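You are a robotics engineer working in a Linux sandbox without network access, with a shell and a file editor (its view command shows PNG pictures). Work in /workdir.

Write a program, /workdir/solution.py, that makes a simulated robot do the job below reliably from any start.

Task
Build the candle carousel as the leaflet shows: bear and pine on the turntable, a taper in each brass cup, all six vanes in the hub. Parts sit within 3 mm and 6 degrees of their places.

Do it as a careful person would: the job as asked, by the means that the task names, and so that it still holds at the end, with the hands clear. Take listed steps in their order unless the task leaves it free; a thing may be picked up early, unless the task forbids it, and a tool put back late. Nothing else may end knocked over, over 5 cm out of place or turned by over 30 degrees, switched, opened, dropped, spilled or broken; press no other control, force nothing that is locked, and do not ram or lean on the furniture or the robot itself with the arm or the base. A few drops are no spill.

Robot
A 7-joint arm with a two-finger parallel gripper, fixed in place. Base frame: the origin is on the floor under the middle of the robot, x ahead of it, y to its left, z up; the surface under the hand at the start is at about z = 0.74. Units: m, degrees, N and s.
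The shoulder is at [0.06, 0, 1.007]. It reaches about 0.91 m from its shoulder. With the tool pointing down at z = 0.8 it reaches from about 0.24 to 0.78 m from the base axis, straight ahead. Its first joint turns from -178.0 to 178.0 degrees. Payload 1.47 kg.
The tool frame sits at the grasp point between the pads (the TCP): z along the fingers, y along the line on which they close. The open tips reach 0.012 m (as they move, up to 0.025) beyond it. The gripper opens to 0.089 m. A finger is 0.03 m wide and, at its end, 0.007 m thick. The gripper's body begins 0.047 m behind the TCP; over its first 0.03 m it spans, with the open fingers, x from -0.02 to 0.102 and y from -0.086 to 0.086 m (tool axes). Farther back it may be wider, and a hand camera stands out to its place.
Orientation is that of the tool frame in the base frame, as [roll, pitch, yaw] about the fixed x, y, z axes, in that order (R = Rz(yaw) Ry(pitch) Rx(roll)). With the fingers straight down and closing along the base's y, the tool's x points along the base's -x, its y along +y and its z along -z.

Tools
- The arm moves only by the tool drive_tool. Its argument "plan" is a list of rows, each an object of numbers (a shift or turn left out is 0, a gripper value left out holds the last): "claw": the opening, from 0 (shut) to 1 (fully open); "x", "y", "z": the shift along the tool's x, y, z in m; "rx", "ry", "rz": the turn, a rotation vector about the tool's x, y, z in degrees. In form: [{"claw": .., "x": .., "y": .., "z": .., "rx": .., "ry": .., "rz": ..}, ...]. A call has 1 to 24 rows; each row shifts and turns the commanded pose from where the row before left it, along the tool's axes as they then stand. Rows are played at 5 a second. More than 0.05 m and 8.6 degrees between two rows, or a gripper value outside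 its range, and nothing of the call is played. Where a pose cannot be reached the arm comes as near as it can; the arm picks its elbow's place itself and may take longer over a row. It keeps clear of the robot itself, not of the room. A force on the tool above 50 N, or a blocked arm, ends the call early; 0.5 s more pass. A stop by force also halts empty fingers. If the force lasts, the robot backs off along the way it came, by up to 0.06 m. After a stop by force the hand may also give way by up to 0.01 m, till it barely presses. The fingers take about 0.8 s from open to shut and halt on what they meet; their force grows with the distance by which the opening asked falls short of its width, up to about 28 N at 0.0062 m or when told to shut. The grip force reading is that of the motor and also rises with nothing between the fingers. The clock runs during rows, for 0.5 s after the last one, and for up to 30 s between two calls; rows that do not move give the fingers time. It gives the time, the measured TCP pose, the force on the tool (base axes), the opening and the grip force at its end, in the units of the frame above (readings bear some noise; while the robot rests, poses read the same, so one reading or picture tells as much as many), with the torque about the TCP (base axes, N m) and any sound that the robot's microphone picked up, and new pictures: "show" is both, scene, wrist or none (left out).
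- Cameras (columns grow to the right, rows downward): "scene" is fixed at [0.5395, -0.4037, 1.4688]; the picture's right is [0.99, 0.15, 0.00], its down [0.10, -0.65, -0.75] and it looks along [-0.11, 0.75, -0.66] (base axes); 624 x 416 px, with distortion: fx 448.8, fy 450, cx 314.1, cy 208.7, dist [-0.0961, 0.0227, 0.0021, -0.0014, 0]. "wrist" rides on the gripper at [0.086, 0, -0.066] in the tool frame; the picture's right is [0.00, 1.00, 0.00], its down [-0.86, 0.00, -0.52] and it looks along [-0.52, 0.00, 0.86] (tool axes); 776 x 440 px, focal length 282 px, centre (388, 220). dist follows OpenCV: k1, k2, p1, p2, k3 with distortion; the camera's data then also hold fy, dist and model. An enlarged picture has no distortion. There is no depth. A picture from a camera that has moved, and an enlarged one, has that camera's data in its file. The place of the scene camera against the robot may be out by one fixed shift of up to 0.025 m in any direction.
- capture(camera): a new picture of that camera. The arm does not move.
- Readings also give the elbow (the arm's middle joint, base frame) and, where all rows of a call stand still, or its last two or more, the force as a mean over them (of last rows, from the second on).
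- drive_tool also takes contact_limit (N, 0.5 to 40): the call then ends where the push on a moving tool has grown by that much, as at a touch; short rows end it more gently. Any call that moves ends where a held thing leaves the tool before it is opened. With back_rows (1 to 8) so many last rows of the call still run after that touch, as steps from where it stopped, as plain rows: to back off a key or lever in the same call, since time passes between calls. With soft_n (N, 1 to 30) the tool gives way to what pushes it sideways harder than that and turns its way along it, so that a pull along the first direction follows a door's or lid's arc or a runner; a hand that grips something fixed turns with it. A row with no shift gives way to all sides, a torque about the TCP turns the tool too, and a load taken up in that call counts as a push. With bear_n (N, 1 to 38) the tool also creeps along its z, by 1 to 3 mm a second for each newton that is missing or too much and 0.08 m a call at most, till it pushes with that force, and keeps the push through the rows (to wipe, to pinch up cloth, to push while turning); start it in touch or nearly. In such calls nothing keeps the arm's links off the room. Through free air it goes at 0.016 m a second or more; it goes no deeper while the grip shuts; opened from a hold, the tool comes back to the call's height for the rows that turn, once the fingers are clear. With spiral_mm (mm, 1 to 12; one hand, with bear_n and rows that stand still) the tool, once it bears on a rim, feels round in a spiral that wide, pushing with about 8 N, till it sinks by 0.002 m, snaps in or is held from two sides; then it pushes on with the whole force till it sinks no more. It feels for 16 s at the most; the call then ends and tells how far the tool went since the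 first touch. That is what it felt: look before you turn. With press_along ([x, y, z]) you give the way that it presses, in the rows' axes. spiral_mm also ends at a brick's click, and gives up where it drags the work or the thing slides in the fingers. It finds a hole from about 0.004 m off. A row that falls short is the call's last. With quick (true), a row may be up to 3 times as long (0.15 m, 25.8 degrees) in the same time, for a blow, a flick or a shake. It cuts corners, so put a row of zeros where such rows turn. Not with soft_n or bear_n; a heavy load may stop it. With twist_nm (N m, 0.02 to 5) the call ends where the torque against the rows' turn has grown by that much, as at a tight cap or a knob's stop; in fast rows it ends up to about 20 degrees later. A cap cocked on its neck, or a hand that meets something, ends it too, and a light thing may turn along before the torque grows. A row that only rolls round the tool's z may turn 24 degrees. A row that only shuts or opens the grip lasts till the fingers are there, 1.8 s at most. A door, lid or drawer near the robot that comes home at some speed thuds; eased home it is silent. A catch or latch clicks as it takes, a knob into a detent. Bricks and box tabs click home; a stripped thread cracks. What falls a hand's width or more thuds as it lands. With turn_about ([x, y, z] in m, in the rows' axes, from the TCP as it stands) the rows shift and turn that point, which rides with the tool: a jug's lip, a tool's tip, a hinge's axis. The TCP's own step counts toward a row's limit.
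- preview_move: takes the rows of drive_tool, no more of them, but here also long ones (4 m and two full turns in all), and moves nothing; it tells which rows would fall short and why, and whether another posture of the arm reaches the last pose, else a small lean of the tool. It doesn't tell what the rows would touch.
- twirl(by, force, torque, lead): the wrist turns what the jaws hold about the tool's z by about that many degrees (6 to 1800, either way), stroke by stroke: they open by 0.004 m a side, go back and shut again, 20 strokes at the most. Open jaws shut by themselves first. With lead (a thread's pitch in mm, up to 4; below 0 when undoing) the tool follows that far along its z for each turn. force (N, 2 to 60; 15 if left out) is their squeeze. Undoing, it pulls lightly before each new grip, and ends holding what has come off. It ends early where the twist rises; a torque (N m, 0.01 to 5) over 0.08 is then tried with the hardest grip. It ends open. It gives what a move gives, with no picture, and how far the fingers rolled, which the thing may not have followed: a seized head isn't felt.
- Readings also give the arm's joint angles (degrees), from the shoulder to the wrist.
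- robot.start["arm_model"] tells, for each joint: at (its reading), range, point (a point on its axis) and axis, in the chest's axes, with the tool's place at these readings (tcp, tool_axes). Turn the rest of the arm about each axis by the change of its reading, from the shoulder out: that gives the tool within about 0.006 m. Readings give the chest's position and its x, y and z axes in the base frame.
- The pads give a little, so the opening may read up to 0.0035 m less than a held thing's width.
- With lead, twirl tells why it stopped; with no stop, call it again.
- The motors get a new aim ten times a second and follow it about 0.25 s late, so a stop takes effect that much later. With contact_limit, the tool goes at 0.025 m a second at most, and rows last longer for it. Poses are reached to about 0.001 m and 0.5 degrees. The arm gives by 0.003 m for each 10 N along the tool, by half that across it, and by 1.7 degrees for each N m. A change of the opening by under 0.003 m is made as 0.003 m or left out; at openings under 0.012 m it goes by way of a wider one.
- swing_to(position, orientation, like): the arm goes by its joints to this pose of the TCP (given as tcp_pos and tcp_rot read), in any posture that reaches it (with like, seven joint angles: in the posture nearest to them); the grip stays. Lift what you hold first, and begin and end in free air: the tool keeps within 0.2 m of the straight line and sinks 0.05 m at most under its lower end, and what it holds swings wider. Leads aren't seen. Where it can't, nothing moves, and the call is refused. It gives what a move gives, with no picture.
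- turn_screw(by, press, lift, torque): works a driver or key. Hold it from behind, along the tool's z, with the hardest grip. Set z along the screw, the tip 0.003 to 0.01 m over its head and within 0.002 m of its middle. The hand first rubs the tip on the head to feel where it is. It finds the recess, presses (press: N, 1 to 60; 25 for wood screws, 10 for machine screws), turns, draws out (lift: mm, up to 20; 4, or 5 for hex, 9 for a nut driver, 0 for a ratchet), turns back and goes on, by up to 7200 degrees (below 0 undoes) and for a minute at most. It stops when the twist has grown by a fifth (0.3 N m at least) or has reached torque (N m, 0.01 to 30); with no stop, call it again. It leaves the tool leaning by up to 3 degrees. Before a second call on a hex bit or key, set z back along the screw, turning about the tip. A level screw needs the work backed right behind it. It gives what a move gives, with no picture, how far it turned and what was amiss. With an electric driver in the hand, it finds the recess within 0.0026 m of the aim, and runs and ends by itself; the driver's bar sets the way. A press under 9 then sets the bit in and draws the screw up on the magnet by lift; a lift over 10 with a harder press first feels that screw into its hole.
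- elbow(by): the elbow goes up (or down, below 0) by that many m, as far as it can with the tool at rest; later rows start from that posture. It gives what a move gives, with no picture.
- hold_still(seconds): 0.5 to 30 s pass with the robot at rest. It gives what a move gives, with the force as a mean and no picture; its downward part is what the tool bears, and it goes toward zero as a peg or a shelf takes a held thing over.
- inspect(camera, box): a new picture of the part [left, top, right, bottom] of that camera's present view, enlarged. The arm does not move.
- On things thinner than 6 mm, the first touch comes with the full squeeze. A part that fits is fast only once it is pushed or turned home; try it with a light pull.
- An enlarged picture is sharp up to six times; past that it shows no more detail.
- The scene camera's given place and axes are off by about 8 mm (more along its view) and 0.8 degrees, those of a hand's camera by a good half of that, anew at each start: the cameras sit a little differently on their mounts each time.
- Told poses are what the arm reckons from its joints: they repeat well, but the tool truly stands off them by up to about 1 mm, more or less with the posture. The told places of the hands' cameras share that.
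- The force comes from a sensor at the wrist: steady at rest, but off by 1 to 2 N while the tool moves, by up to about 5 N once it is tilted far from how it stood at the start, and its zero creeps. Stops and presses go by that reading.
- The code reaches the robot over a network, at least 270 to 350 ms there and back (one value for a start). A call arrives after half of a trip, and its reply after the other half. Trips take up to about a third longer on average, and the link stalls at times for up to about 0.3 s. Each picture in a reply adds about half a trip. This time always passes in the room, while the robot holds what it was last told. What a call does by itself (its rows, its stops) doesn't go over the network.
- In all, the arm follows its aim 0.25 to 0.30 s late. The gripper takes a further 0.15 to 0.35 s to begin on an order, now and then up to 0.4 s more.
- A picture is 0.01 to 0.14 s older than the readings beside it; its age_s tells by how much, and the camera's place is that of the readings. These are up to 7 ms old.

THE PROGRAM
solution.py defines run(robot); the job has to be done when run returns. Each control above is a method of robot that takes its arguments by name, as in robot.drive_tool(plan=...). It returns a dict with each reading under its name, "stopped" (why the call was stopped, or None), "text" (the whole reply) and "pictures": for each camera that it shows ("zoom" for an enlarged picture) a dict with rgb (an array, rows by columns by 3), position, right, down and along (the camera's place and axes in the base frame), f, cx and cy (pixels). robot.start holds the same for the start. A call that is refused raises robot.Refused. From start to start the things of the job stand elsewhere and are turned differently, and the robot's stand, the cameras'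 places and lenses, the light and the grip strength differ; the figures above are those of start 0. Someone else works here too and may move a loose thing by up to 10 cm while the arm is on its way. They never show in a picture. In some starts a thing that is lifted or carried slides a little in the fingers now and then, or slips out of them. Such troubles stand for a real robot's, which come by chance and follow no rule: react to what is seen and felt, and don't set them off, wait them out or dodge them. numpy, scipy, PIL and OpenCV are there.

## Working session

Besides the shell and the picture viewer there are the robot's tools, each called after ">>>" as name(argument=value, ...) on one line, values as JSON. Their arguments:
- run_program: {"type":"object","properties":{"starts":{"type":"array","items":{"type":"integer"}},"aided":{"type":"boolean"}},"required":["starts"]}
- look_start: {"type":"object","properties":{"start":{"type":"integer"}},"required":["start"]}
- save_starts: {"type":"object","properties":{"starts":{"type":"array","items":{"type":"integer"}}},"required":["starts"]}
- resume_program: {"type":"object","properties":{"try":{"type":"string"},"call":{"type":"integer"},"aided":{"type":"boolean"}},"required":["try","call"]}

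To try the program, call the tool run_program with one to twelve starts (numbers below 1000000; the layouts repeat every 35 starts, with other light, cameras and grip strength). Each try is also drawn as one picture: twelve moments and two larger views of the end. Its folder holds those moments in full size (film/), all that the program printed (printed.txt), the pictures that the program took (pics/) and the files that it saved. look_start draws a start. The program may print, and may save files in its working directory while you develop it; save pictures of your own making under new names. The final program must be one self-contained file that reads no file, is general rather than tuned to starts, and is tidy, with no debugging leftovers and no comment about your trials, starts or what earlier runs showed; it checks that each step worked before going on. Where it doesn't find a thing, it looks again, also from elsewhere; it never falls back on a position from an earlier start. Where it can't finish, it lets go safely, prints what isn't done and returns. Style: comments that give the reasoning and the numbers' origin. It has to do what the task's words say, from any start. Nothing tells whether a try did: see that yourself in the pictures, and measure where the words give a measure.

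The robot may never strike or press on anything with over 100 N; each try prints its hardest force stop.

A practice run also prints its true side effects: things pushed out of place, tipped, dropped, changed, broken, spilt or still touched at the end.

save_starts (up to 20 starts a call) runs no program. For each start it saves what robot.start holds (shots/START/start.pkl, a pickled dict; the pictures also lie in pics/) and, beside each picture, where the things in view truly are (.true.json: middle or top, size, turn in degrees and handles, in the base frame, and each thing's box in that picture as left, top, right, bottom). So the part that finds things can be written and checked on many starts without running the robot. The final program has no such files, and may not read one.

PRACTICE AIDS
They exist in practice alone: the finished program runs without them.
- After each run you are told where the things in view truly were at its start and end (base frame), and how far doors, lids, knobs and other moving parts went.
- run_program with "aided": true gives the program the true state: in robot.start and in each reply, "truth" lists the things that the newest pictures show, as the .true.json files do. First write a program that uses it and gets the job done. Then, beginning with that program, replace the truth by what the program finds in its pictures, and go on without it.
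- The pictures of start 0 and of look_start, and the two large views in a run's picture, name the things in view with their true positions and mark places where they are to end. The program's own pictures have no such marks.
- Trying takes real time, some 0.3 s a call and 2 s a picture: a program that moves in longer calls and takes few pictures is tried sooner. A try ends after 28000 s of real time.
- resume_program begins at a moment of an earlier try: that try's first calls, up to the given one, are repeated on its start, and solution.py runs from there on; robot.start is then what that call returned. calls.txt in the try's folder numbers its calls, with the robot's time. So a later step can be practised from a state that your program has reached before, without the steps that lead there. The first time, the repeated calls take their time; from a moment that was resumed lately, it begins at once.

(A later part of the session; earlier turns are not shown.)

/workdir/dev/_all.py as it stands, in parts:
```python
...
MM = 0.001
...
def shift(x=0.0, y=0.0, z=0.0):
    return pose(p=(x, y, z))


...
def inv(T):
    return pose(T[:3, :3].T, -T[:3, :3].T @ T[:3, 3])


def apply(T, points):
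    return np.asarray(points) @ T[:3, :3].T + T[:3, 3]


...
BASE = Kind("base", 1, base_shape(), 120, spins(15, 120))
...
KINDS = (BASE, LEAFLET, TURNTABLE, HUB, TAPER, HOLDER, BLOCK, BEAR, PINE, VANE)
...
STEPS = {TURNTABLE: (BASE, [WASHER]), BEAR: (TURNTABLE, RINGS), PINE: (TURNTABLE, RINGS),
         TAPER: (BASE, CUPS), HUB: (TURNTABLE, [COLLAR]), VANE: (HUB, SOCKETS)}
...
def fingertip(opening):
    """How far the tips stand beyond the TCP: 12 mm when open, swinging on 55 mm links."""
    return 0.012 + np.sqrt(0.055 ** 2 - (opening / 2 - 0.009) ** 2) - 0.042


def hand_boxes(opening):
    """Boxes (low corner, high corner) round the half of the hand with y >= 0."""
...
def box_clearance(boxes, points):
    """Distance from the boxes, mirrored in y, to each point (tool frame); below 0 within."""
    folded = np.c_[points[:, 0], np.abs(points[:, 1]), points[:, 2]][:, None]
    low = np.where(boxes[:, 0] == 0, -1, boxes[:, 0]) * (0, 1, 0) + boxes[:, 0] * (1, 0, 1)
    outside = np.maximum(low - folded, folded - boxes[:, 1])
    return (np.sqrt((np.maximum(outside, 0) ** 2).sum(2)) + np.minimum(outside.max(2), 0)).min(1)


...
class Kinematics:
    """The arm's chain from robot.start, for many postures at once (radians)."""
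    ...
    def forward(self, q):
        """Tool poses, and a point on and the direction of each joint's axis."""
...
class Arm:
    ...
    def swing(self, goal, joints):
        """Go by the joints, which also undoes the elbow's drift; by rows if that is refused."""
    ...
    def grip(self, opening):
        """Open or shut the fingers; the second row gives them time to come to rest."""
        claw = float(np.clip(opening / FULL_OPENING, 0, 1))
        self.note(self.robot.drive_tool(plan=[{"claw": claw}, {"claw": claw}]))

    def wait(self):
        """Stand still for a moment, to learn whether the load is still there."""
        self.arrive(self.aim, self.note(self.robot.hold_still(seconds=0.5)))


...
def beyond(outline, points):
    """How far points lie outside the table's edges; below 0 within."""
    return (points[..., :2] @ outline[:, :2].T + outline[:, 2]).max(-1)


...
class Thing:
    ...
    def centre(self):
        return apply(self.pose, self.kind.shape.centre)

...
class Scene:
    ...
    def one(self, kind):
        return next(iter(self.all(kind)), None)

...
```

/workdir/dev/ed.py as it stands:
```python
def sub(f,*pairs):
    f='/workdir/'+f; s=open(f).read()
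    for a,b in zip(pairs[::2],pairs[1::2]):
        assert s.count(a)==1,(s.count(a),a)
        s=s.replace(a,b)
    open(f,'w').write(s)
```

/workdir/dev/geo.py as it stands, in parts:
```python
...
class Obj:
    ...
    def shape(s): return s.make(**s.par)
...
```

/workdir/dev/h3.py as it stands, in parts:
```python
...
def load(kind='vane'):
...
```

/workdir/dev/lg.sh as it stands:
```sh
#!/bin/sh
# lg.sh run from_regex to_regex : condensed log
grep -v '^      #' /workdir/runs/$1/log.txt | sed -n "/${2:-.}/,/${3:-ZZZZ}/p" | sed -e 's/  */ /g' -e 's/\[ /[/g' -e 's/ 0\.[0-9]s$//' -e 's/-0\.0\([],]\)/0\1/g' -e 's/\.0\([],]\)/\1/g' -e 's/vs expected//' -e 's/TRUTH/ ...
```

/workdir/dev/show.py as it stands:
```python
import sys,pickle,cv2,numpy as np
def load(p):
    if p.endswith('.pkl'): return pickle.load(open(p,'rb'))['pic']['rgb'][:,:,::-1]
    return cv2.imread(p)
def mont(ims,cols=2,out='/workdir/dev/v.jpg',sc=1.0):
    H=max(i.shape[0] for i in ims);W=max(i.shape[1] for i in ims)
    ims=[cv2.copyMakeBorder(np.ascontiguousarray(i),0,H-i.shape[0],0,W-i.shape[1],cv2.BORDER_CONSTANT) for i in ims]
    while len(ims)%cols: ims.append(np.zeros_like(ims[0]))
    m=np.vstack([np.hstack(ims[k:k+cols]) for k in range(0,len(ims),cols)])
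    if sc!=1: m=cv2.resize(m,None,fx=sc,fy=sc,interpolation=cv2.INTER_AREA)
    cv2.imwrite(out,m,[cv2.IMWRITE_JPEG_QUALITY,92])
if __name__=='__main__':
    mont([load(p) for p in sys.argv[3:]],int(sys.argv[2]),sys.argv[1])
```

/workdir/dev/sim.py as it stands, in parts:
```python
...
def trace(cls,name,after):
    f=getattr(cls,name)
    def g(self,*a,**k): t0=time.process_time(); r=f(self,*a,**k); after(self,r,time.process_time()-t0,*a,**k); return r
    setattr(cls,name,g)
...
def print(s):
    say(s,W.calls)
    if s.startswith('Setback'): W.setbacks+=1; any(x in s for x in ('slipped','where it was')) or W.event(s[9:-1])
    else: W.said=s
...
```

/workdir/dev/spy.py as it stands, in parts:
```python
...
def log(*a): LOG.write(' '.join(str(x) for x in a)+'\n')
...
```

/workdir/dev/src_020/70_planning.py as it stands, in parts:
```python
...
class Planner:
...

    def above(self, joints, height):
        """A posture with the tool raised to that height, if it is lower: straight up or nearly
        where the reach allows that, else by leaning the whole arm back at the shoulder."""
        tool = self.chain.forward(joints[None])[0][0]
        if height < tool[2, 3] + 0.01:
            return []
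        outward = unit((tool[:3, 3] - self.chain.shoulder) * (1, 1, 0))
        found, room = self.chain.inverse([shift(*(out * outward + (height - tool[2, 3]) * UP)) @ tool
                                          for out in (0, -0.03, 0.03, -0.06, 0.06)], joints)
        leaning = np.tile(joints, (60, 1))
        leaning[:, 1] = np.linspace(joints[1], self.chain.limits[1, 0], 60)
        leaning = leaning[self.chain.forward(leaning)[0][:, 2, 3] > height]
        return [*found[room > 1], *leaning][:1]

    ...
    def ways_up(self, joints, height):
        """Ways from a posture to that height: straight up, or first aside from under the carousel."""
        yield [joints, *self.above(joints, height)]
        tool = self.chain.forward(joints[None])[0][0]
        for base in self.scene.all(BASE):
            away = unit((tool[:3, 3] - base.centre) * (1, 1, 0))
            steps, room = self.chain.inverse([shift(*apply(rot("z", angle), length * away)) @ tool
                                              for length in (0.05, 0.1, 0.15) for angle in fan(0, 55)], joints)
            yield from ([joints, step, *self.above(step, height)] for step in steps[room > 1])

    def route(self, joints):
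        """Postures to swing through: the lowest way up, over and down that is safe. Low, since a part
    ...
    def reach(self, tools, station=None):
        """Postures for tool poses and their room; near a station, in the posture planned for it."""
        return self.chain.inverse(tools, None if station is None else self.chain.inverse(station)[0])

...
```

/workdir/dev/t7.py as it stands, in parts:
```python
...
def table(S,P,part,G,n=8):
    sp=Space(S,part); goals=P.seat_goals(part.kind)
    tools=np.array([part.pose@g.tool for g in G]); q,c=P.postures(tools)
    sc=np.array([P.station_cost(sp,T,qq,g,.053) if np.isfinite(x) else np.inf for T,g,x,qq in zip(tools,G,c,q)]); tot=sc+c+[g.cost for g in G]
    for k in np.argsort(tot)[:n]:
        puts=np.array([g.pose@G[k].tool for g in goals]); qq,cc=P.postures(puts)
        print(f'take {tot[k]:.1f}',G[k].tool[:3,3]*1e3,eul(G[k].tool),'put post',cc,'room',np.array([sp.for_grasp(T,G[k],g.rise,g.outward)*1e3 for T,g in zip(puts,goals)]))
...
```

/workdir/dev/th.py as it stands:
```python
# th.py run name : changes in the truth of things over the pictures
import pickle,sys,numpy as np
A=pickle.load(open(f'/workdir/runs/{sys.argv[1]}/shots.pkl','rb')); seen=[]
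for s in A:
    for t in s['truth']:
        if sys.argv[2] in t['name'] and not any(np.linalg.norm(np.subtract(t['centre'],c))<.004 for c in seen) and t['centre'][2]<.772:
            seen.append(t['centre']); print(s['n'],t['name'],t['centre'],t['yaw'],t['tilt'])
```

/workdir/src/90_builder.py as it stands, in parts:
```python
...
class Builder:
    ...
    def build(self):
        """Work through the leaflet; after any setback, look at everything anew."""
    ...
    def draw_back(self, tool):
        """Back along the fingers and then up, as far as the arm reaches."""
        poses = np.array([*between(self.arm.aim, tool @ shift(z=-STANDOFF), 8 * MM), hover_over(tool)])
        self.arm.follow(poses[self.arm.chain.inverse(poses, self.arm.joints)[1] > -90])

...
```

```bash
cd /workdir; for r in runs/020_*; do echo -n "$(basename $r): "; W=200 dev/lg.sh $(basename $r) | awk '/AUDIT/{s=""} /refit/{ if (match($0,/misfit [0-9.]+mm [0-9.]+deg/)) {m=substr($0,RSTART+7,RLENGTH-7); gsub(/mm /,"|",m); gsub(/deg/,"",m); split($NF,t,"/"); s=s" "substr($2,1,2)":"m"/T"t[2]} } END{print s}' | cut -c1-230; done; for r in runs/020_*; do grep -o "q\[[-0-9]*, [-0-9]*" $r/log.txt | awk -F, '{if ($2<m) m=$2} END{printf "%s ", m}'; done; echo; grep -h SOUND runs/020_*/log.txt | cut -c1-60,150-300 | head
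```

```text
020_start143:  tu:0.4|0.2/T0 be:0.3|1.2/T0 pi:0.8|0.8/T0 hu:0.5|0.3/T0 va:0.4|3.0/T4 va:0.2|3.3/T4 va:0.9|3.8/T4 va:0.1|3.7/T4 va:1.0|3.3/T4 va:0.8|3.5/T4 ta:0.6|0.1/T0 ta:1.1|0.7/T0 ta:0.4|0.3/T0
020_start144:  tu:0.3|0.0/T0 be:0.5|0.3/T0 pi:0.8|0.2/T0 tu:0.2|0.1/T0 pi:0.7|1.4/T0 hu:0.5|0.1/T0 va:0.7|3.2/T4 va:0.7|3.7/T4 va:1.2|3.5/T4 va:1.0|3.5/T4 va:0.9|3.5/T4 va:1.1|3.6/T4 ta:0.3|0.3/T0 ta:1.0|0.6/T0 ta:0.4|0.3/T0
020_start145:  tu:0.2|0.1/T0 be:0.2|0.7/T0 pi:0.4|0.5/T0 hu:0.5|0.3/T0 va:0.7|3.5/T4 va:1.0|3.6/T4 va:0.4|3.9/T4 va:0.7|3.5/T4 va:0.7|3.4/T4 va:0.8|3.4/T4 ta:0.2|0.2/T0 ta:1.0|0.3/T0 ta:0.8|0.5/T0
020_start146:  tu:0.3|0.0/T0 be:0.8|0.2/T0 pi:0.5|0.5/T0 hu:0.4|0.4/T0 va:0.3|3.6/T4 va:0.5|3.5/T4 va:0.6|3.2/T4 va:0.7|3.6/T4 va:0.7|3.3/T4 va:0.7|4.1/T4 ta:0.9|0.2/T0 ta:0.6|0.3/T0 ta:0.4|0.4/T0
020_start147:  tu:0.2|0.2/T0 be:1.8|2.7/T0 pi:0.3|1.4/T0 hu:0.3|0.3/T0 va:0.9|3.6/T4 va:0.4|3.5/T4 va:0.7|3.4/T4 va:0.9|3.4/T4 va:0.7|3.6/T4 va:1.1|3.7/T4 ta:0.5|0.1/T0 ta:0.2|0.3/T0 ta:0.6|0.2/T0
020_start149:  tu:0.5|0.2/T be:0.4|0.8/T0 pi:1.1|0.8/T0 hu:0.2|0.2/T0 va:0.8|3.2/T4 va:0.9|3.6/T4 va:0.9|3.4/T4 va:0.9|3.5/T4 va:0.9|3.6/T4 va:1.0|3.4/T4 ta:0.3|0.2/T0 ta:0.7|0.1/T0 ta:0.6|0.1/T0
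020_start152:  tu:0.4|0.1/T0 be:1.0|0.7/T0 pi:0.6|0.8/T0 hu:0.5|0.6/T0 va:0.7|3.8/T4 va:0.6|4.2/T4 va:0.7|3.6/T4 va:0.6|3.9/T4 va:0.5|4.1/T4 ta:0.7|0.1/T0 ta:0.7|0.2/T0 ta:0.6|0.3/T0
020_start163:  tu:0.2|0.1/T0 be:1.1|1.6/T0 pi:0.6|0.3/T0 hu:0.2|0.1/T0 va:0.8|3.8/T4 va:0.6|3.6/T4 va:0.8|3.4/T4 va:0.8|3.7/T4 va:0.5|3.7/T4 va:0.7|3.6/T4 ta:0.8|0.8/T0 ta:0.5|0.2/T0 ta:0.4|0.6/T0
020_start165:  tu:0.3|0.1/T0 be:0.4|0.6/T0 pi:0.6|2.9/T0 hu:0.4|0.3/T0 va:1.1|3.9/T4 va:0.9|3.5/T4 va:0.8|3.9/T4 va:1.1|3.5/T4 va:0.7|3.9/T4 va:0.9|3.5/T4 ta:0.4|0.4/T0 ta:0.2|0.1/T0 ta:0.8|0.3/T0
020_start170:  tu:0.4|0.1/T0 be:0.6|2.6/T0 pi:0.7|1.3/T0 hu:0.8|0.0/T0 va:0.7|3.6/T4 va:0.7|3.5/T4 va:1.1|3.9/T4 va:0.8|3.6/T4 va:0.9|3.6/T4 va:0.5|3.8/T4 ta:0.8|0.3/T0 ta:0.9|0.1/T0 ta:0.5|0.2/T0
020_start172:  tu:0.3|0.2/T0 be:0.1|0.7/T0 pi:0.8|1.2/T0 hu:0.6|0.3/T0 va:1.1|3.8/T4 va:0.5|4.1/T4 va:0.1|2.3/T4 va:1.0|3.8/T4 va:0.6|2.8/T4 va:1.0|3.4/T4 ta:0.3|0.2/T0 ta:0.4|0.4/T0 ta:1.2|0.3/T0
020_start173:  tu:0.6|0.2/T0 be:0.2|0.5/T0 pi:0.4|0.4/T0 hu:0.4|0.2/T0 va:0.9|3.6/T4 va:1.0|3.7/T4 va:0.7|3.3/T4 va:1.0|3.5/T4 va:0.8|3.5/T4 va:0.9|3.7/T4 ta:0.8|0.3/T0 ta:0.9|0.2/T0 ta:1.0|0.2/T0
 -36  -36  -18  -42  -39  -36  -53  -24  -33  -35  -21  -27 
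```

```bash
cd /workdir; cat dev/sim.py | head -150; ls dev/*.pkl | head -30
```

```text
# offline kinematic simulator with truth-fed vision: sim.py [-v] [-t trouble] layouts...
from lib import *
import traceback, builtins, warnings; warnings.simplefilter('ignore')
K={k.name:k for k in KINDS}; KIND_OF={id(k.shape):k for k in KINDS}
SCENES=pickle.load(open('/workdir/dev/scenes.pkl','rb')); VERBOSE='-v' in sys.argv
def ps(T): return f"{(T[:3,3]*1e3).round(0).tolist()} {eul(T).round(0).tolist()}"
def say(*a):
    if VERBOSE: builtins.print(*a,flush=True)
class World:
    class Refused(Exception): pass
    def __init__(w,n,trouble):
        w.rng=np.random.default_rng(n); w.trouble=trouble; w.n=n; w.events=[]; w.calls=0; w.relays=0; w.pics=0; w.moves=0; w.slips=0; w.setbacks=0
        w.start=pickle.load(open(f'/workdir/shots/{n%35}/start.pkl','rb')); w.chain=Kinematics(w.start); w.range=np.radians(w.start['arm_model']['range'])
        w.S=Scene(); w.S.things=[Thing(K[k],T) for k,T in SCENES[n%35][0]]; w.S.outline=SCENES[n%35][1]
        for k in (HOLDER,BLOCK,LEAFLET): k.count=len(w.S.all(k))
        w.q=np.radians(w.start['joint angles']); w.cmd=w.pose; w.width=.089; w.load=None; w.space=None; w.qmin=0
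        w.start['pictures']['wrist']=w.inspect(box=[0,0,776,440])['pictures']['zoom']
    @property
    def pose(w): return w.chain.forward(w.q[None])[0][0]
    def event(w,s):
        if not w.events or w.events[-1].split('@')[0]!=s: w.events.append(f'{s}@{w.calls}'); say('  !!',s,w.calls); len(w.events)==1 and w.dump()
    def dump(w):
        def flat(S,load): return [(t.kind.name,t.pose,t.parent is not None and t is not load) for t in S.things+[load]*bool(load)]
        pickle.dump(dict(true=flat(w.S,w.load),known=flat(w.B.scene,w.B.arm.load),q=w.q,width=w.width,load=bool(w.load),outline=w.S.outline),open(f'/workdir/dev/dump{w.n}.pkl','wb'))
        if '-x' in sys.argv: raise KeyboardInterrupt
    def reply(w,stopped=None):
        T=w.pose; w.calls+=1
        if w.calls>2500: raise KeyboardInterrupt
        return {'tcp_pos':T[:3,3],'tcp_rot':eul(T),'joint angles':np.degrees(w.q),'width':w.width,'stopped':stopped}
    def ik(w,T,q):
        q=q.copy()
        for i in range(40):
            F,p,a=w.chain.forward(q[None]); m=np.r_[T[:3,3]-F[0,:3,3],.2*turn_vector(T[:3,:3]@F[0,:3,:3].T)]
            if np.linalg.norm(m)<1e-5: break
            J=np.c_[np.cross(a[0],F[0,:3,3]-p[0]),.2*a[0]].T; d=J.T@np.linalg.solve(J@J.T+1e-5*np.eye(6),m)
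            q=np.clip(q+d/max(1,abs(d).max()/.3),*w.range.T)
        return q
    def check(w,qs,how):
        w.space=w.space or Space(w.S); sp=w.space; w.qmin=min(w.qmin,np.degrees(qs[:,1].min()))
        for T,links in zip(w.chain.forward(qs)[0],w.chain.link_spheres(qs)):
            P=apply(inv(T),sp.cloud[sp.tree.query_ball_point(apply(T,(0,0,-.08)),.22)]); B=hand_boxes(w.width)
            if len(P) and box_clearance(B,P).min()<-.5*MM:
                p=apply(T,P[box_clearance(B,P).argmin()]); w.event(f'HAND {how} '+min(w.S.things,key=lambda t:np.linalg.norm(t.cloud-p,axis=1).min()).kind.name)
            if apply(T,box_corners(B))[...,2].min()<TABLE-MM: w.event('HAND table')
            if sp.for_points(links,.05)<0: w.event('LINK '+how)
            if w.load and how=='swing' and sp.for_points(apply(T@w.load.local,w.load.kind.shape.cloud))<MM: w.event('LOAD swing')
    def free(w,t,T):
        fam=w.S.family(t); P=apply(T@inv(t.pose),np.vstack([x.cloud for x in fam]))
        return beyond(w.S.outline,P).max()<0 and Space(w.S,*fam).tree.query(P)[0].min()>.004 and .3<np.hypot(*T[:2,3])<.85
    def meddle(w):
        r=w.rng
        if w.moves<2 and r.random()<.008*w.trouble:
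            t=r.choice([t for t in w.S.things if not t.parent and t.kind not in (HOLDER,BLOCK,LEAFLET) and t.pose[2,3]<TABLE+.016 and not (t.kind is TAPER and not t.standing)])
            for i in range(30):
                T=shift(*r.uniform(-.07,.07,2))@shift(*t.centre)@rot('z',r.uniform(-20,20))@shift(*-t.centre)@t.pose
                if w.free(t,T) and np.linalg.norm(t.centre-w.pose[:3,3])>.2: t.put(T); w.moves+=1; w.space=None; say('  moved',t.kind.name); break
        if w.load and w.slips<2 and r.random()<.03*w.trouble:
            t=w.load; t.attach(None); w.S.things.append(t); w.load=w.space=None; w.width=0; w.slips+=1; say('  slipped',t.kind.name)
            for i in range(999):
                T=shift(*t.centre[:2]+r.normal(0,.03+i*.002,2),TABLE)@rot('z',r.uniform(0,360))@t.kind.rests[r.integers(len(t.kind.rests))]
                if w.free(t,T): t.put(T); break
            return 'left the tool'
    def swing_to(w,position,orientation,like):
        T=pose(Rotation.from_euler('xyz',orientation,degrees=True).as_matrix(),position); q=w.ik(T,np.radians(like))
        qs=np.linspace(w.q,q,3+int((abs(q-w.q)*SWEEP).max()/.02)); tr=w.chain.forward(qs)[0][:,:3,3]
        if tr[:,2].min()<tr[[0,-1],2].min()-.04 or np.linalg.norm(tr-np.linspace(tr[0],tr[-1],len(tr)),axis=1).max()>.17: w.event('WILD')
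        w.check(qs,'swing'); w.q=q; w.cmd=T
        return w.reply(w.meddle())
    def hold_still(w,seconds): return w.reply()
    def drive_tool(w,plan,contact_limit=None):
        assert 1<=len(plan)<=24
        if 'claw' in plan[0]: w.claw(plan[0]['claw']*.089); return w.reply()
        qs=[]
        for r in plan:
            s=np.array([r[k] for k in ('x','y','z','rx','ry','rz')]); assert np.linalg.norm(s[:3])<=.05 and np.linalg.norm(s[3:])<=8.6
            w.cmd=w.cmd@pose(turn(np.radians(s[3:])),s[:3]); q=w.ik(w.cmd,w.q)
            if abs(q-w.q).max()>.6: w.event('JUMP')
            w.q=q; qs.append(q)
        w.check(np.array(qs),'rows')
        if gap(w.cmd,w.pose)[0]>.002: w.event('SHORT')
        return w.reply()
    def claw(w,width):
        T=w.pose; w.space=None
        if w.load and width>w.width:
            t=w.load; t.attach(None); w.S.things.append(t); w.load=None
            for parent,seat in w.S.open_seats(t.kind):
                if t.misfit(parent.pose@seat)[0]<4*MM and t.misfit(parent.pose@seat)[1]<12:
                    P=parent.pose@seat; t.put(P@(rot('y',3.5) if t.kind is VANE else rot('z',heading(inv(P)@t.pose)))); t.attach(parent,seat)
                    if t.kind is VANE:
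                        spin=w.rng.normal(0,2)+w.rng.uniform(-40,40)*(w.rng.random()<.1*w.trouble)
                        parent.local=parent.seat@rot('z',heading(parent.local)+spin*(w.rng.random()<.5))@tipping([v.seat for v in w.S.children(parent)])
                    break
            else:
                say('   put down',ps(t.pose),[np.round(t.misfit(a.pose@b),4) for a,b in w.S.open_seats(t.kind)][:1]); w.relays+=1; rest=max(t.kind.rests,key=lambda R:R[2,:3]@t.pose[2,:3]); rest=rot('z',heading(t.pose@inv(rest))+w.rng.normal(0,3))@rest
                t.put(shift(*(t.centre-apply(rest,t.kind.shape.centre))[:2],TABLE)@rest)
        elif width<w.width and not w.load:
            for t in w.S.things:
                P=apply(inv(T),t.cloud); tip=fingertip(w.width); P=P[(abs(P[:,0])<.015)&(P[:,2]<tip-.0003)&(P[:,2]>tip-.04)&(abs(P[:,1])<w.width/2)]
                if len(P) and np.ptp(P[:,1])>width:
                    if t.parent or t.kind not in STEPS: w.event('GRIPPED '+t.kind.name)
                    hold=inv(t.pose)@T; width=np.ptp(P[:,1])
                    if t.kind is VANE and abs(hold[0,1])<.5:
                        roll=wrap(np.degrees(np.arctan2(hold[2,1],hold[1,1])),180)
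                        if abs(roll)<10 and w.rng.random()<.7: hold=rolled(-roll)@hold; width=8.05*MM
                        elif abs(roll)<10: width=(8.05+abs(roll)*.05)*MM
                    w.S.things.remove(t); t.parent,t.local,w.load=w,inv(hold),t; break
        w.width=width
    def inspect(w,camera='wrist',box=None):
        w.calls+=1; w.pics+=1; C=w.pose@MOUNT; k=776/(box[2]-box[0]); assert box[0]>=0 and box[1]>=0 and box[2]<=776 and box[3]<=440
        return {'pictures':{'zoom':dict(rgb=np.zeros((440,776,3),np.uint8),f=282*k,cx=(388-box[0])*k,cy=(220-box[1])*k,right=C[:3,0],down=C[:3,1],along=C[:3,2],position=C[:3,3])}}
    def truths(w,kind): return w.S.all(kind)+([w.load] if w.load and w.load.kind is kind else [])
def twin(kind,T):
    best=None
    for t in W.truths(kind):
        x=Thing(kind,T); x.turn_least(t.pose); d=np.linalg.norm(apply(x.pose,kind.shape.corners)-apply(T,kind.shape.corners),axis=1).mean()
        if best is None or d<best[0]: best=d,x.pose
    return best
def fit(shape,prior,views,sigma=STANDING,reaches=FROM_AFAR,others=(),pivot=None):
    d,T=twin(KIND_OF[id(shape)],prior); seen=0
    for v in views:
        e=Edges.__new__(Edges); e.view=v; e.sample(shape,prior,others,100); seen+=e.share*(len(e.points)>=3)
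    if not seen: return Fit(prior,0.,0.)
    if d>2*max(reaches)*MM: return Fit(prior,.2,seen)
    return Fit(nudge(T,np.r_[W.rng.normal(0,.2*MM,3),np.radians(W.rng.normal(0,np.minimum(.2,.2*np.array(sigma[3:]))))]),.78,seen)
def colour_share(views,shape,T,others):
    P=apply(T,some(shape.core,80)); return .1+.8*np.any([shape.clearance(apply(inv(t.pose),P))<3*MM for t in W.truths(KIND_OF[id(shape)])],0).mean()
class TopView:
    def __init__(s,views,centre,half): s.views,s.centre,s.half=views,np.array(centre[:2]),half
    def explain(s,b): pass
    def table_outline(s): return W.S.outline
    def strangers(s,o): return np.zeros((0,3))
    def search(s,kind,*a,**k): return [(1,t.pose) for t in W.S.all(kind) if abs(t.centre[:2]-s.centre).max()<s.half]
def calibrate(lens,shape,T,*a): return T
Lens.learn_hue=lambda s,v:None
View.beside_fingers=lambda s,p:np.zeros(len(p),bool)
Scene.left_its_place=lambda s,t,v:twin(t.kind,t.pose)[0]>.015 and share_shown(v,*t.body)>.5
def trace(cls,name,after):
    f=getattr(cls,name)
    def g(self,*a,**k): t0=time.process_time(); r=f(self,*a,**k); after(self,r,time.process_time()-t0,*a,**k); return r
    setattr(cls,name,g)
trace(Planner,'plan',lambda s,P,dt,part,*a,**k:say(f"   plan{'*'*(part is s.arm.load)} {part.kind.name} {ps(part.pose)} cost {P.cost:.1f} {dt:.0f}s",*(() if P.grasp is None else (ps(P.grasp.tool),'seat' if P.goal.home else 'TABLE'))))
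trace(Lookout,'check_hold',lambda s,r,dt,v:W.load and twin(W.load.kind,s.arm.load.pose)[0]>1.5*MM and say('   hold off',twin(W.load.kind,s.arm.load.pose)[0],ps(s.arm.load.pose),ps(W.load.pose)))
trace(Arm,'settle',lambda s,r,dt,g:say('   settle',(s.pose-g)[:3,3]*1e3,(s.load.pose-W.load.pose)[:3,3]*1e3,ps(W.B.scene.one(TURNTABLE).pose) if W.B.scene.one(TURNTABLE) else '',ps(s.load.pose)))
trace(Builder,'advance',lambda s,r,dt,k:say(k.name,'built' if r else 'NOT built',W.calls))
def print(s):
    say(s,W.calls)
    if s.startswith('Setback'): W.setbacks+=1; any(x in s for x in ('slipped','where it was')) or W.event(s[9:-1])
    else: W.said=s
import lib
for _n in ('fit','colour_share','TopView','calibrate','print'): setattr(lib,_n,globals()[_n])
dev/dump12.pkl
dev/dump27.pkl
dev/dump39.pkl
dev/dump4.pkl
dev/dump40.pkl
dev/dump41.pkl
dev/dump42.pkl
dev/dump44.pkl
dev/dump45.pkl
dev/dump46.pkl
dev/dump47.pkl
dev/dump49.pkl
dev/dump57.pkl
dev/dump59.pkl
dev/dump68.pkl
dev/dump71.pkl
dev/dump72.pkl
dev/dump73.pkl
dev/dump75.pkl
dev/dump76.pkl
dev/dump77.pkl
dev/dump78.pkl
dev/dump8.pkl
dev/dump9.pkl
dev/g1.pkl
dev/h3_0.pkl
dev/h3_1.pkl
dev/h3_2.pkl
dev/h3_3.pkl
dev/h3_4.pkl
```

```bash
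cd /workdir; tail -3 dev/s0.txt; sed -n 150,200p dev/sim.py; dev/py - <<'EOF'
from lib import *
K={k.name:k for k in KINDS}
for n in (57,59,68,71,72,73,76,77,78):
    d=pickle.load(open(f'dump{n}.pkl','rb')); ch=Kinematics(pickle.load(open(f'/workdir/shots/{n%35}/start.pkl','rb')))
    T=ch.forward(d['q'][None])[0][0]; B=hand_boxes(d['width']); out=[]
    for name,P,par in d['true'][:len(d['true'])-d['load']]:
        X=apply(inv(T)@P,K[name].shape.cloud); c=box_clearance(B,X)
        if c.min()<1*MM: out.append((name,par,round(c.min()*1e3,1),(X[c.argmin()]*1e3).round(0).tolist()))
    print(n,'w',round(d['width']*1e3,1),'tip',round(fingertip(d['width'])*1e3),'load',d['load'],out)
EOF
```

```text
68 OK calls592 pics199 relays3 mv2 sl1 sb1 q2:-34 126s HAND rows vane@519
69 OK calls728 pics245 relays5 mv2 sl2 sb3 q2:-37 206s
70 OK calls530 pics173 relays2 mv1 sl0 sb0 q2:-27 83s
for _n in ('fit','colour_share','TopView','calibrate','print'): setattr(lib,_n,globals()[_n])
def play(n,trouble):
    global W; W=World(n,trouble); W.said=''; t0=time.process_time()
    try: W.B=Builder(W); W.B.build(); W.B.finish()
    except KeyboardInterrupt: W.said='ENDLESS'
    except Exception: W.said='\n'.join(l for l in traceback.format_exc().split('\n') if '^^' not in l and '~~' not in l)[-900:]
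    builtins.print(n,'OK' if not W.S.undone() and W.said.startswith('The') else 'FAIL '+W.said,f'calls{W.calls} pics{W.pics} relays{W.relays} mv{W.moves} sl{W.slips} sb{W.setbacks} q2:{W.qmin:.0f} {time.process_time()-t0:.0f}s',*W.events[:8],flush=True)
if __name__=='__main__':
    a=[x for x in sys.argv[1:] if x not in ('-v','-x')]; trouble=0
    if a[0]=='-t': trouble=float(a[1]); a=a[2:]
    for n in map(int,a): play(n,trouble)
def restore(n):
    global W; W=World(n,0); D=pickle.load(open(f'/workdir/dev/dump{n}.pkl','rb')); W.q,W.width=D['q'],D['width']; W.cmd=W.pose; B=W.B=Builder(W); B.arm.note(W.reply()); B.arm.aim=B.arm.pose
    for S,key,owner in ((W.S,'true',W),(B.scene,'known',B.arm)):
        S.things=[Thing(K[k],T) for k,T,_ in D[key]]; S.outline=D['outline']
        if D['load']: t=S.things.pop(); t.attach(owner); owner.load=t; t.firm=True; B.lookout.expected_hold=t.local
        S.adopt()
    B.lookout.gauge_views=[0]
    return W,B
def draw(S,extra=(),name='v.jpg'):
    im=np.full((700,800,3),255,np.uint8); px=lambda P:np.c_[(P[:,0]+.25)*700,700-(P[:,1]+.2)*700].astype(int)
    for t in sorted(S.things,key=lambda t:t.centre[2]):
        for h in t.kind.shape.hulls: cv2.polylines(im,[cv2.convexHull(px(apply(t.pose,h)).astype(np.int32))],True,(0,0,200) if t.parent else (0,0,0),1)
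    for P in (np.array([(.06,0,0)]),*extra):
        for p in px(P): cv2.circle(im,tuple(map(int,p)),3,(255,0,0),-1)
    cv2.imwrite('/workdir/dev/'+name,im); return im
57 w 8.1 tip 25 load True [('hub', True, np.float64(-0.8), [13.0, 9.0, 24.0])]
59 w 19.8 tip 25 load False []
68 w 16.1 tip 25 load False []
71 w 8.1 tip 25 load True [('hub', True, np.float64(-0.9), [14.0, -6.0, 24.0])]
72 w 16.1 tip 25 load False []
73 w 19.9 tip 25 load False []
76 w 8.1 tip 25 load True [('hub', True, np.float64(-0.8), [14.0, -5.0, 24.0])]
77 w 8.1 tip 25 load True [('hub', True, np.float64(-0.6), [14.0, -7.0, 24.0])]
78 w 20.0 tip 25 load False []
```

```bash
cd /workdir; dev/py - <<'EOF'
from lib import *
K={k.name:k for k in KINDS}
S=pickle.load(open('scenes.pkl','rb')); D={}
for n in range(35):
    for name,T in S[n][0]:
        if K[name] in STEPS or name=='base': D.setdefault(name,[]).append(-beyond(S[n][1],apply(T,K[name].shape.centre)[None])[0]*1e3)
for k,v in D.items(): print(k,len(v),np.percentile(v,(0,10,25,50,75)).round(0), 'share<80: %.2f'%(np.array(v)<80).mean(), 'share<50: %.2f'%(np.array(v)<50).mean())
EOF
for r in 017_start2 019_start110 019_start127; do grep -B4 "slipped" runs/$r/log.txt | cut -c1-170; done
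```

```text
base 35 [108. 160. 165. 178. 193.] share<80: 0.00 share<50: 0.00
turntable 35 [ 54. 107. 109. 109. 109.] share<80: 0.03 share<50: 0.00
hub 35 [ 67.  78.  78. 111. 151.] share<80: 0.43 share<50: 0.00
taper 105 [ 59.  59.  59.  82. 148.] share<80: 0.48 share<50: 0.00
bear 35 [ 63.  63.  68. 120. 216.] share<80: 0.43 share<50: 0.00
pine 35 [ 64.  64.  86. 160. 236.] share<80: 0.23 share<50: 0.00
vane 210 [ 27.  71.  87. 135. 209.] share<80: 0.21 share<50: 0.04
  put_down
      #768 swing t1491.5 n0 [0.5344, 0.243, 1.0094] [-171.8, 18.9, -94.3] w0.008 F[0.7, -0.9, 0.2] q[26, -1, -4, 116, 17, 49, 109] ''
      #769 swing t1493.3 n0 [0.3456, 0.4577, 1.0064] [-174.3, 15.9, -32.6] w0.008 F[0.6, -0.7, -0.5] q[50, 8, 2, 102, 18, 66, 78] ''
      #770 swing t1495.2 n0 [0.0773, 0.5354, 1.008] [-174.0, 19.2, 30.2] w0.0 F[0.8, -0.5, -0.9] q[78, 17, 2, 89, 18, 82, 48] ''
PRINT Setback: the vane slipped out of the fingers. t 1495.2 call 770
    hold turntable s0.80 seen0.74 vs expected [-0.0, 0.0, 0.0] [-0.1, 0.1, -0.0]  TRUTH d[0.4 0.4 1.2] yaw -1 tilt 0/0
    plan turntable cost 0.1 0.0s grasp [-0.3, 0.1, 161.3] [-179.9, 0.1, 160.0] w10.0 seat [513.7, 306.7, 768.7] [-0.0, 0.2, 134.2]
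  approach
      #62 swing t131.3 n0 [0.1292, 0.5579, 1.0058] [-179.9, 0.1, -60.6] w0.0 F[0.2, -0.2, 0.1] q[82, 17, 1, 89, 0, 74, 144] ''
PRINT Setback: the turntable slipped out of the fingers. t 131.3 call 62
  approach
      #129 swing t262.7 n0 [0.1245, 0.4702, 1.0427] [-180.0, 40.0, 150.1] w0.008 F[0.3, 0.3, -0.2] q[93, 17, 7, 88, -32, 102, -50] ''
      #130 swing t264.5 n0 [0.33, 0.3822, 1.0402] [179.6, 37.6, 94.8] w0.008 F[-0.2, 0.3, -0.3] q[65, 26, 1, 72, -20, 114, -32] ''
      #131 swing t266.6 n0 [0.4669, 0.2206, 1.0425] [-179.7, 40.1, 44.1] w0.0 F[0.0, 0.5, -0.3] q[33, 36, 0, 56, -9, 127, -14] ''
PRINT Setback: the bear slipped out of the fingers. t 266.6 call 131
```

```bash
cd /workdir; dev/py th.py 019_start110 turntable | head -12; echo; dev/py th.py 019_start127 bear | head -14; echo; dev/py th.py 017_start2 "carousel vane" | awk '$1>760' | head; grep -A1 "#667 \|#668 " runs/020_start152/log.txt | cut -c1-200 | head -3; grep -n "thud\|sound" -i runs/020_start152/log.txt | head -3
```

```text
6 fretwork bear [0.283, 0.683, 0.762] 166.0 0
114 fretwork bear [0.14, 0.46, 0.762] -30.0 0
136 fretwork bear [0.594, 0.249, 0.75] 18.0 106
189 fretwork bear [0.148, 0.461, 0.762] -65.0 0

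774 carousel vane [0.061, 0.471, 0.749] -86.0 150
831 carousel vane [0.392, 0.481, 0.759] -109.0 30
      #667 inspect [148, 188, 592, 440]
    hold vane s0.66 seen0.80 vs expected [-0.1, -0.4, 0.3] [-0.8, 0.5, 0.3]  TRUTH d[ 0.5 -0.   0.5] yaw 0 tilt 100/100
--
```

```bash
cd /workdir; cat dev/build.sh dev/sm.sh; cat dev/th.py
```

```text
#!/bin/sh
# dev/build.sh [extra files...]  -> solution.py (no argument: final)
cd /workdir; cat src/*.py "$@" > solution.py; python3 -m py_compile solution.py && wc -l solution.py
#!/bin/sh
# sm.sh NNN : one summary per try of that batch
for d in /workdir/runs/$1_*; do f=$d/log.txt
echo "${d##*_start}: ins $(grep -c '^  insert' $f) low $(grep -c lowered $f) relays $(grep -c '^  put_down' $f) $(grep -E 'PRINT|Traceback' $f | sed -e 's/PRINT //; s/Setback: //; s/ t [0-9.]* call /@/; s/the //g' | head -${2:-7} | tr '\n' ';')"
done
# th.py run name : changes in the truth of things over the pictures
import pickle,sys,numpy as np
A=pickle.load(open(f'/workdir/runs/{sys.argv[1]}/shots.pkl','rb')); seen=[]
for s in A:
    for t in s['truth']:
        if sys.argv[2] in t['name'] and not any(np.linalg.norm(np.subtract(t['centre'],c))<.004 for c in seen) and t['centre'][2]<.772:
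            seen.append(t['centre']); print(s['n'],t['name'],t['centre'],t['yaw'],t['tilt'])
```

```bash
cd /workdir; dev/py - <<'EOF'
from ed import sub
sub('src/70_planning.py','''    def above(self, joints, height):
        """A posture with the tool raised to that height, if it is lower: straight up or nearly
        where the reach allows that, else by leaning the whole arm back at the shoulder."""
        tool = self.chain.forward(joints[None])[0][0]
''','''    def above(self, joints, height, aside=(0, 0)):
        """A posture with the tool shifted aside and raised to that height, if it is lower: nearly so
        where the reach allows that, else by leaning the whole arm back at the shoulder."""
        tool = shift(*aside) @ self.chain.forward(joints[None])[0][0]
''','''        """Ways from a posture to that height: straight up, or first aside from under the carousel."""
        yield [joints, *self.above(joints, height)]
        tool = self.chain.forward(joints[None])[0][0]
''','''        """Ways from a posture to that height: straight up, or first aside from under the carousel."""
        tool, edges = self.chain.forward(joints[None])[0][0], self.scene.outline
        # A part that slips bounces by about half of its fall, so it rises to 0.15 m within the table.
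        too_near = np.clip(edges @ (*tool[:2, 3], 1) + 0.15, 0, 0.12) if self.arm.load else np.zeros(4)
        if too_near.any():
            yield [joints, *self.above(joints, height, -too_near @ edges[:, :2])]
        yield [joints, *self.above(joints, height)]
''')
EOF
cat > dev/chaos.py <<'EOF'


# ---- development only: let go of parts on the way, to practise the recovery ----
CH=dict(rng=None,takes=0,at=set(),armed=False)
def _took(self,r,x,dt,part,*a):
    if CH['rng'] is None:
        CH['rng']=np.random.default_rng(int(self.arm.robot.start['pictures']['wrist']['rgb'].sum()))
        CH['at']={int(CH['rng'].integers(1,8)),int(CH['rng'].integers(6,16))}; log('CHAOS at takes',CH['at'])
    CH['takes']+=1; CH['armed']=CH['takes'] in CH['at']
trace(Builder,'take',after=_took)
_travel=Planner.travel
def travel(self,goal,station=None):
    if not (CH['armed'] and self.arm.load): return _travel(self,goal,station)
    CH['armed']=False; way=[self.arm.joints,*self.route(self.reach(goal,station)[0][0])]; u=CH['rng'].uniform(.15,1)*(len(way)-1)
    for k in range(1,int(u)+2):
        q=way[k] if k<=u else way[k-1]+(way[k]-way[k-1])*(u-int(u)); self.arm.swing(self.chain.forward(q[None])[0][0],q)
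    L=self.arm.load; b=self.scene.one(BASE).centre
    log(f"PRINT CHAOS drops {L.kind.name} at {(L.centre*1e3).round().tolist()} r_base {np.hypot(*(L.centre-b)[:2])*1e3:.0f} inside {-beyond(self.scene.outline,L.centre[None])[0]*1e3:.0f} t 0 call {STATE['n']}")
    self.arm.grip(self.arm.opening+.008); self.arm.grip(0); self.arm.wait()
    return _travel(self,goal,station)
Planner.travel=travel
EOF
cd dev; (OMP_NUM_THREADS=1 ./py sim.py -t 1 0 13 > s0.txt &  OMP_NUM_THREADS=1 ./py sim.py -t 1 12 21 > s1.txt; wait); cat s0.txt s1.txt
```

```text
0 OK calls626 pics210 relays2 mv0 sl2 sb2 q2:-31 123s
13 OK calls637 pics210 relays2 mv2 sl2 sb2 q2:-23 124s
12 OK calls949 pics331 relays8 mv2 sl2 sb7 q2:-49 263s there is no way to take the taper@364
21 OK calls690 pics238 relays4 mv2 sl2 sb3 q2:-41 152s
```

```bash
cd /workdir; dev/build.sh dev/spy.py dev/chaos.py; rm -rf dev/src_021; cp -r src dev/src_021
```

```text
2680 solution.py
```

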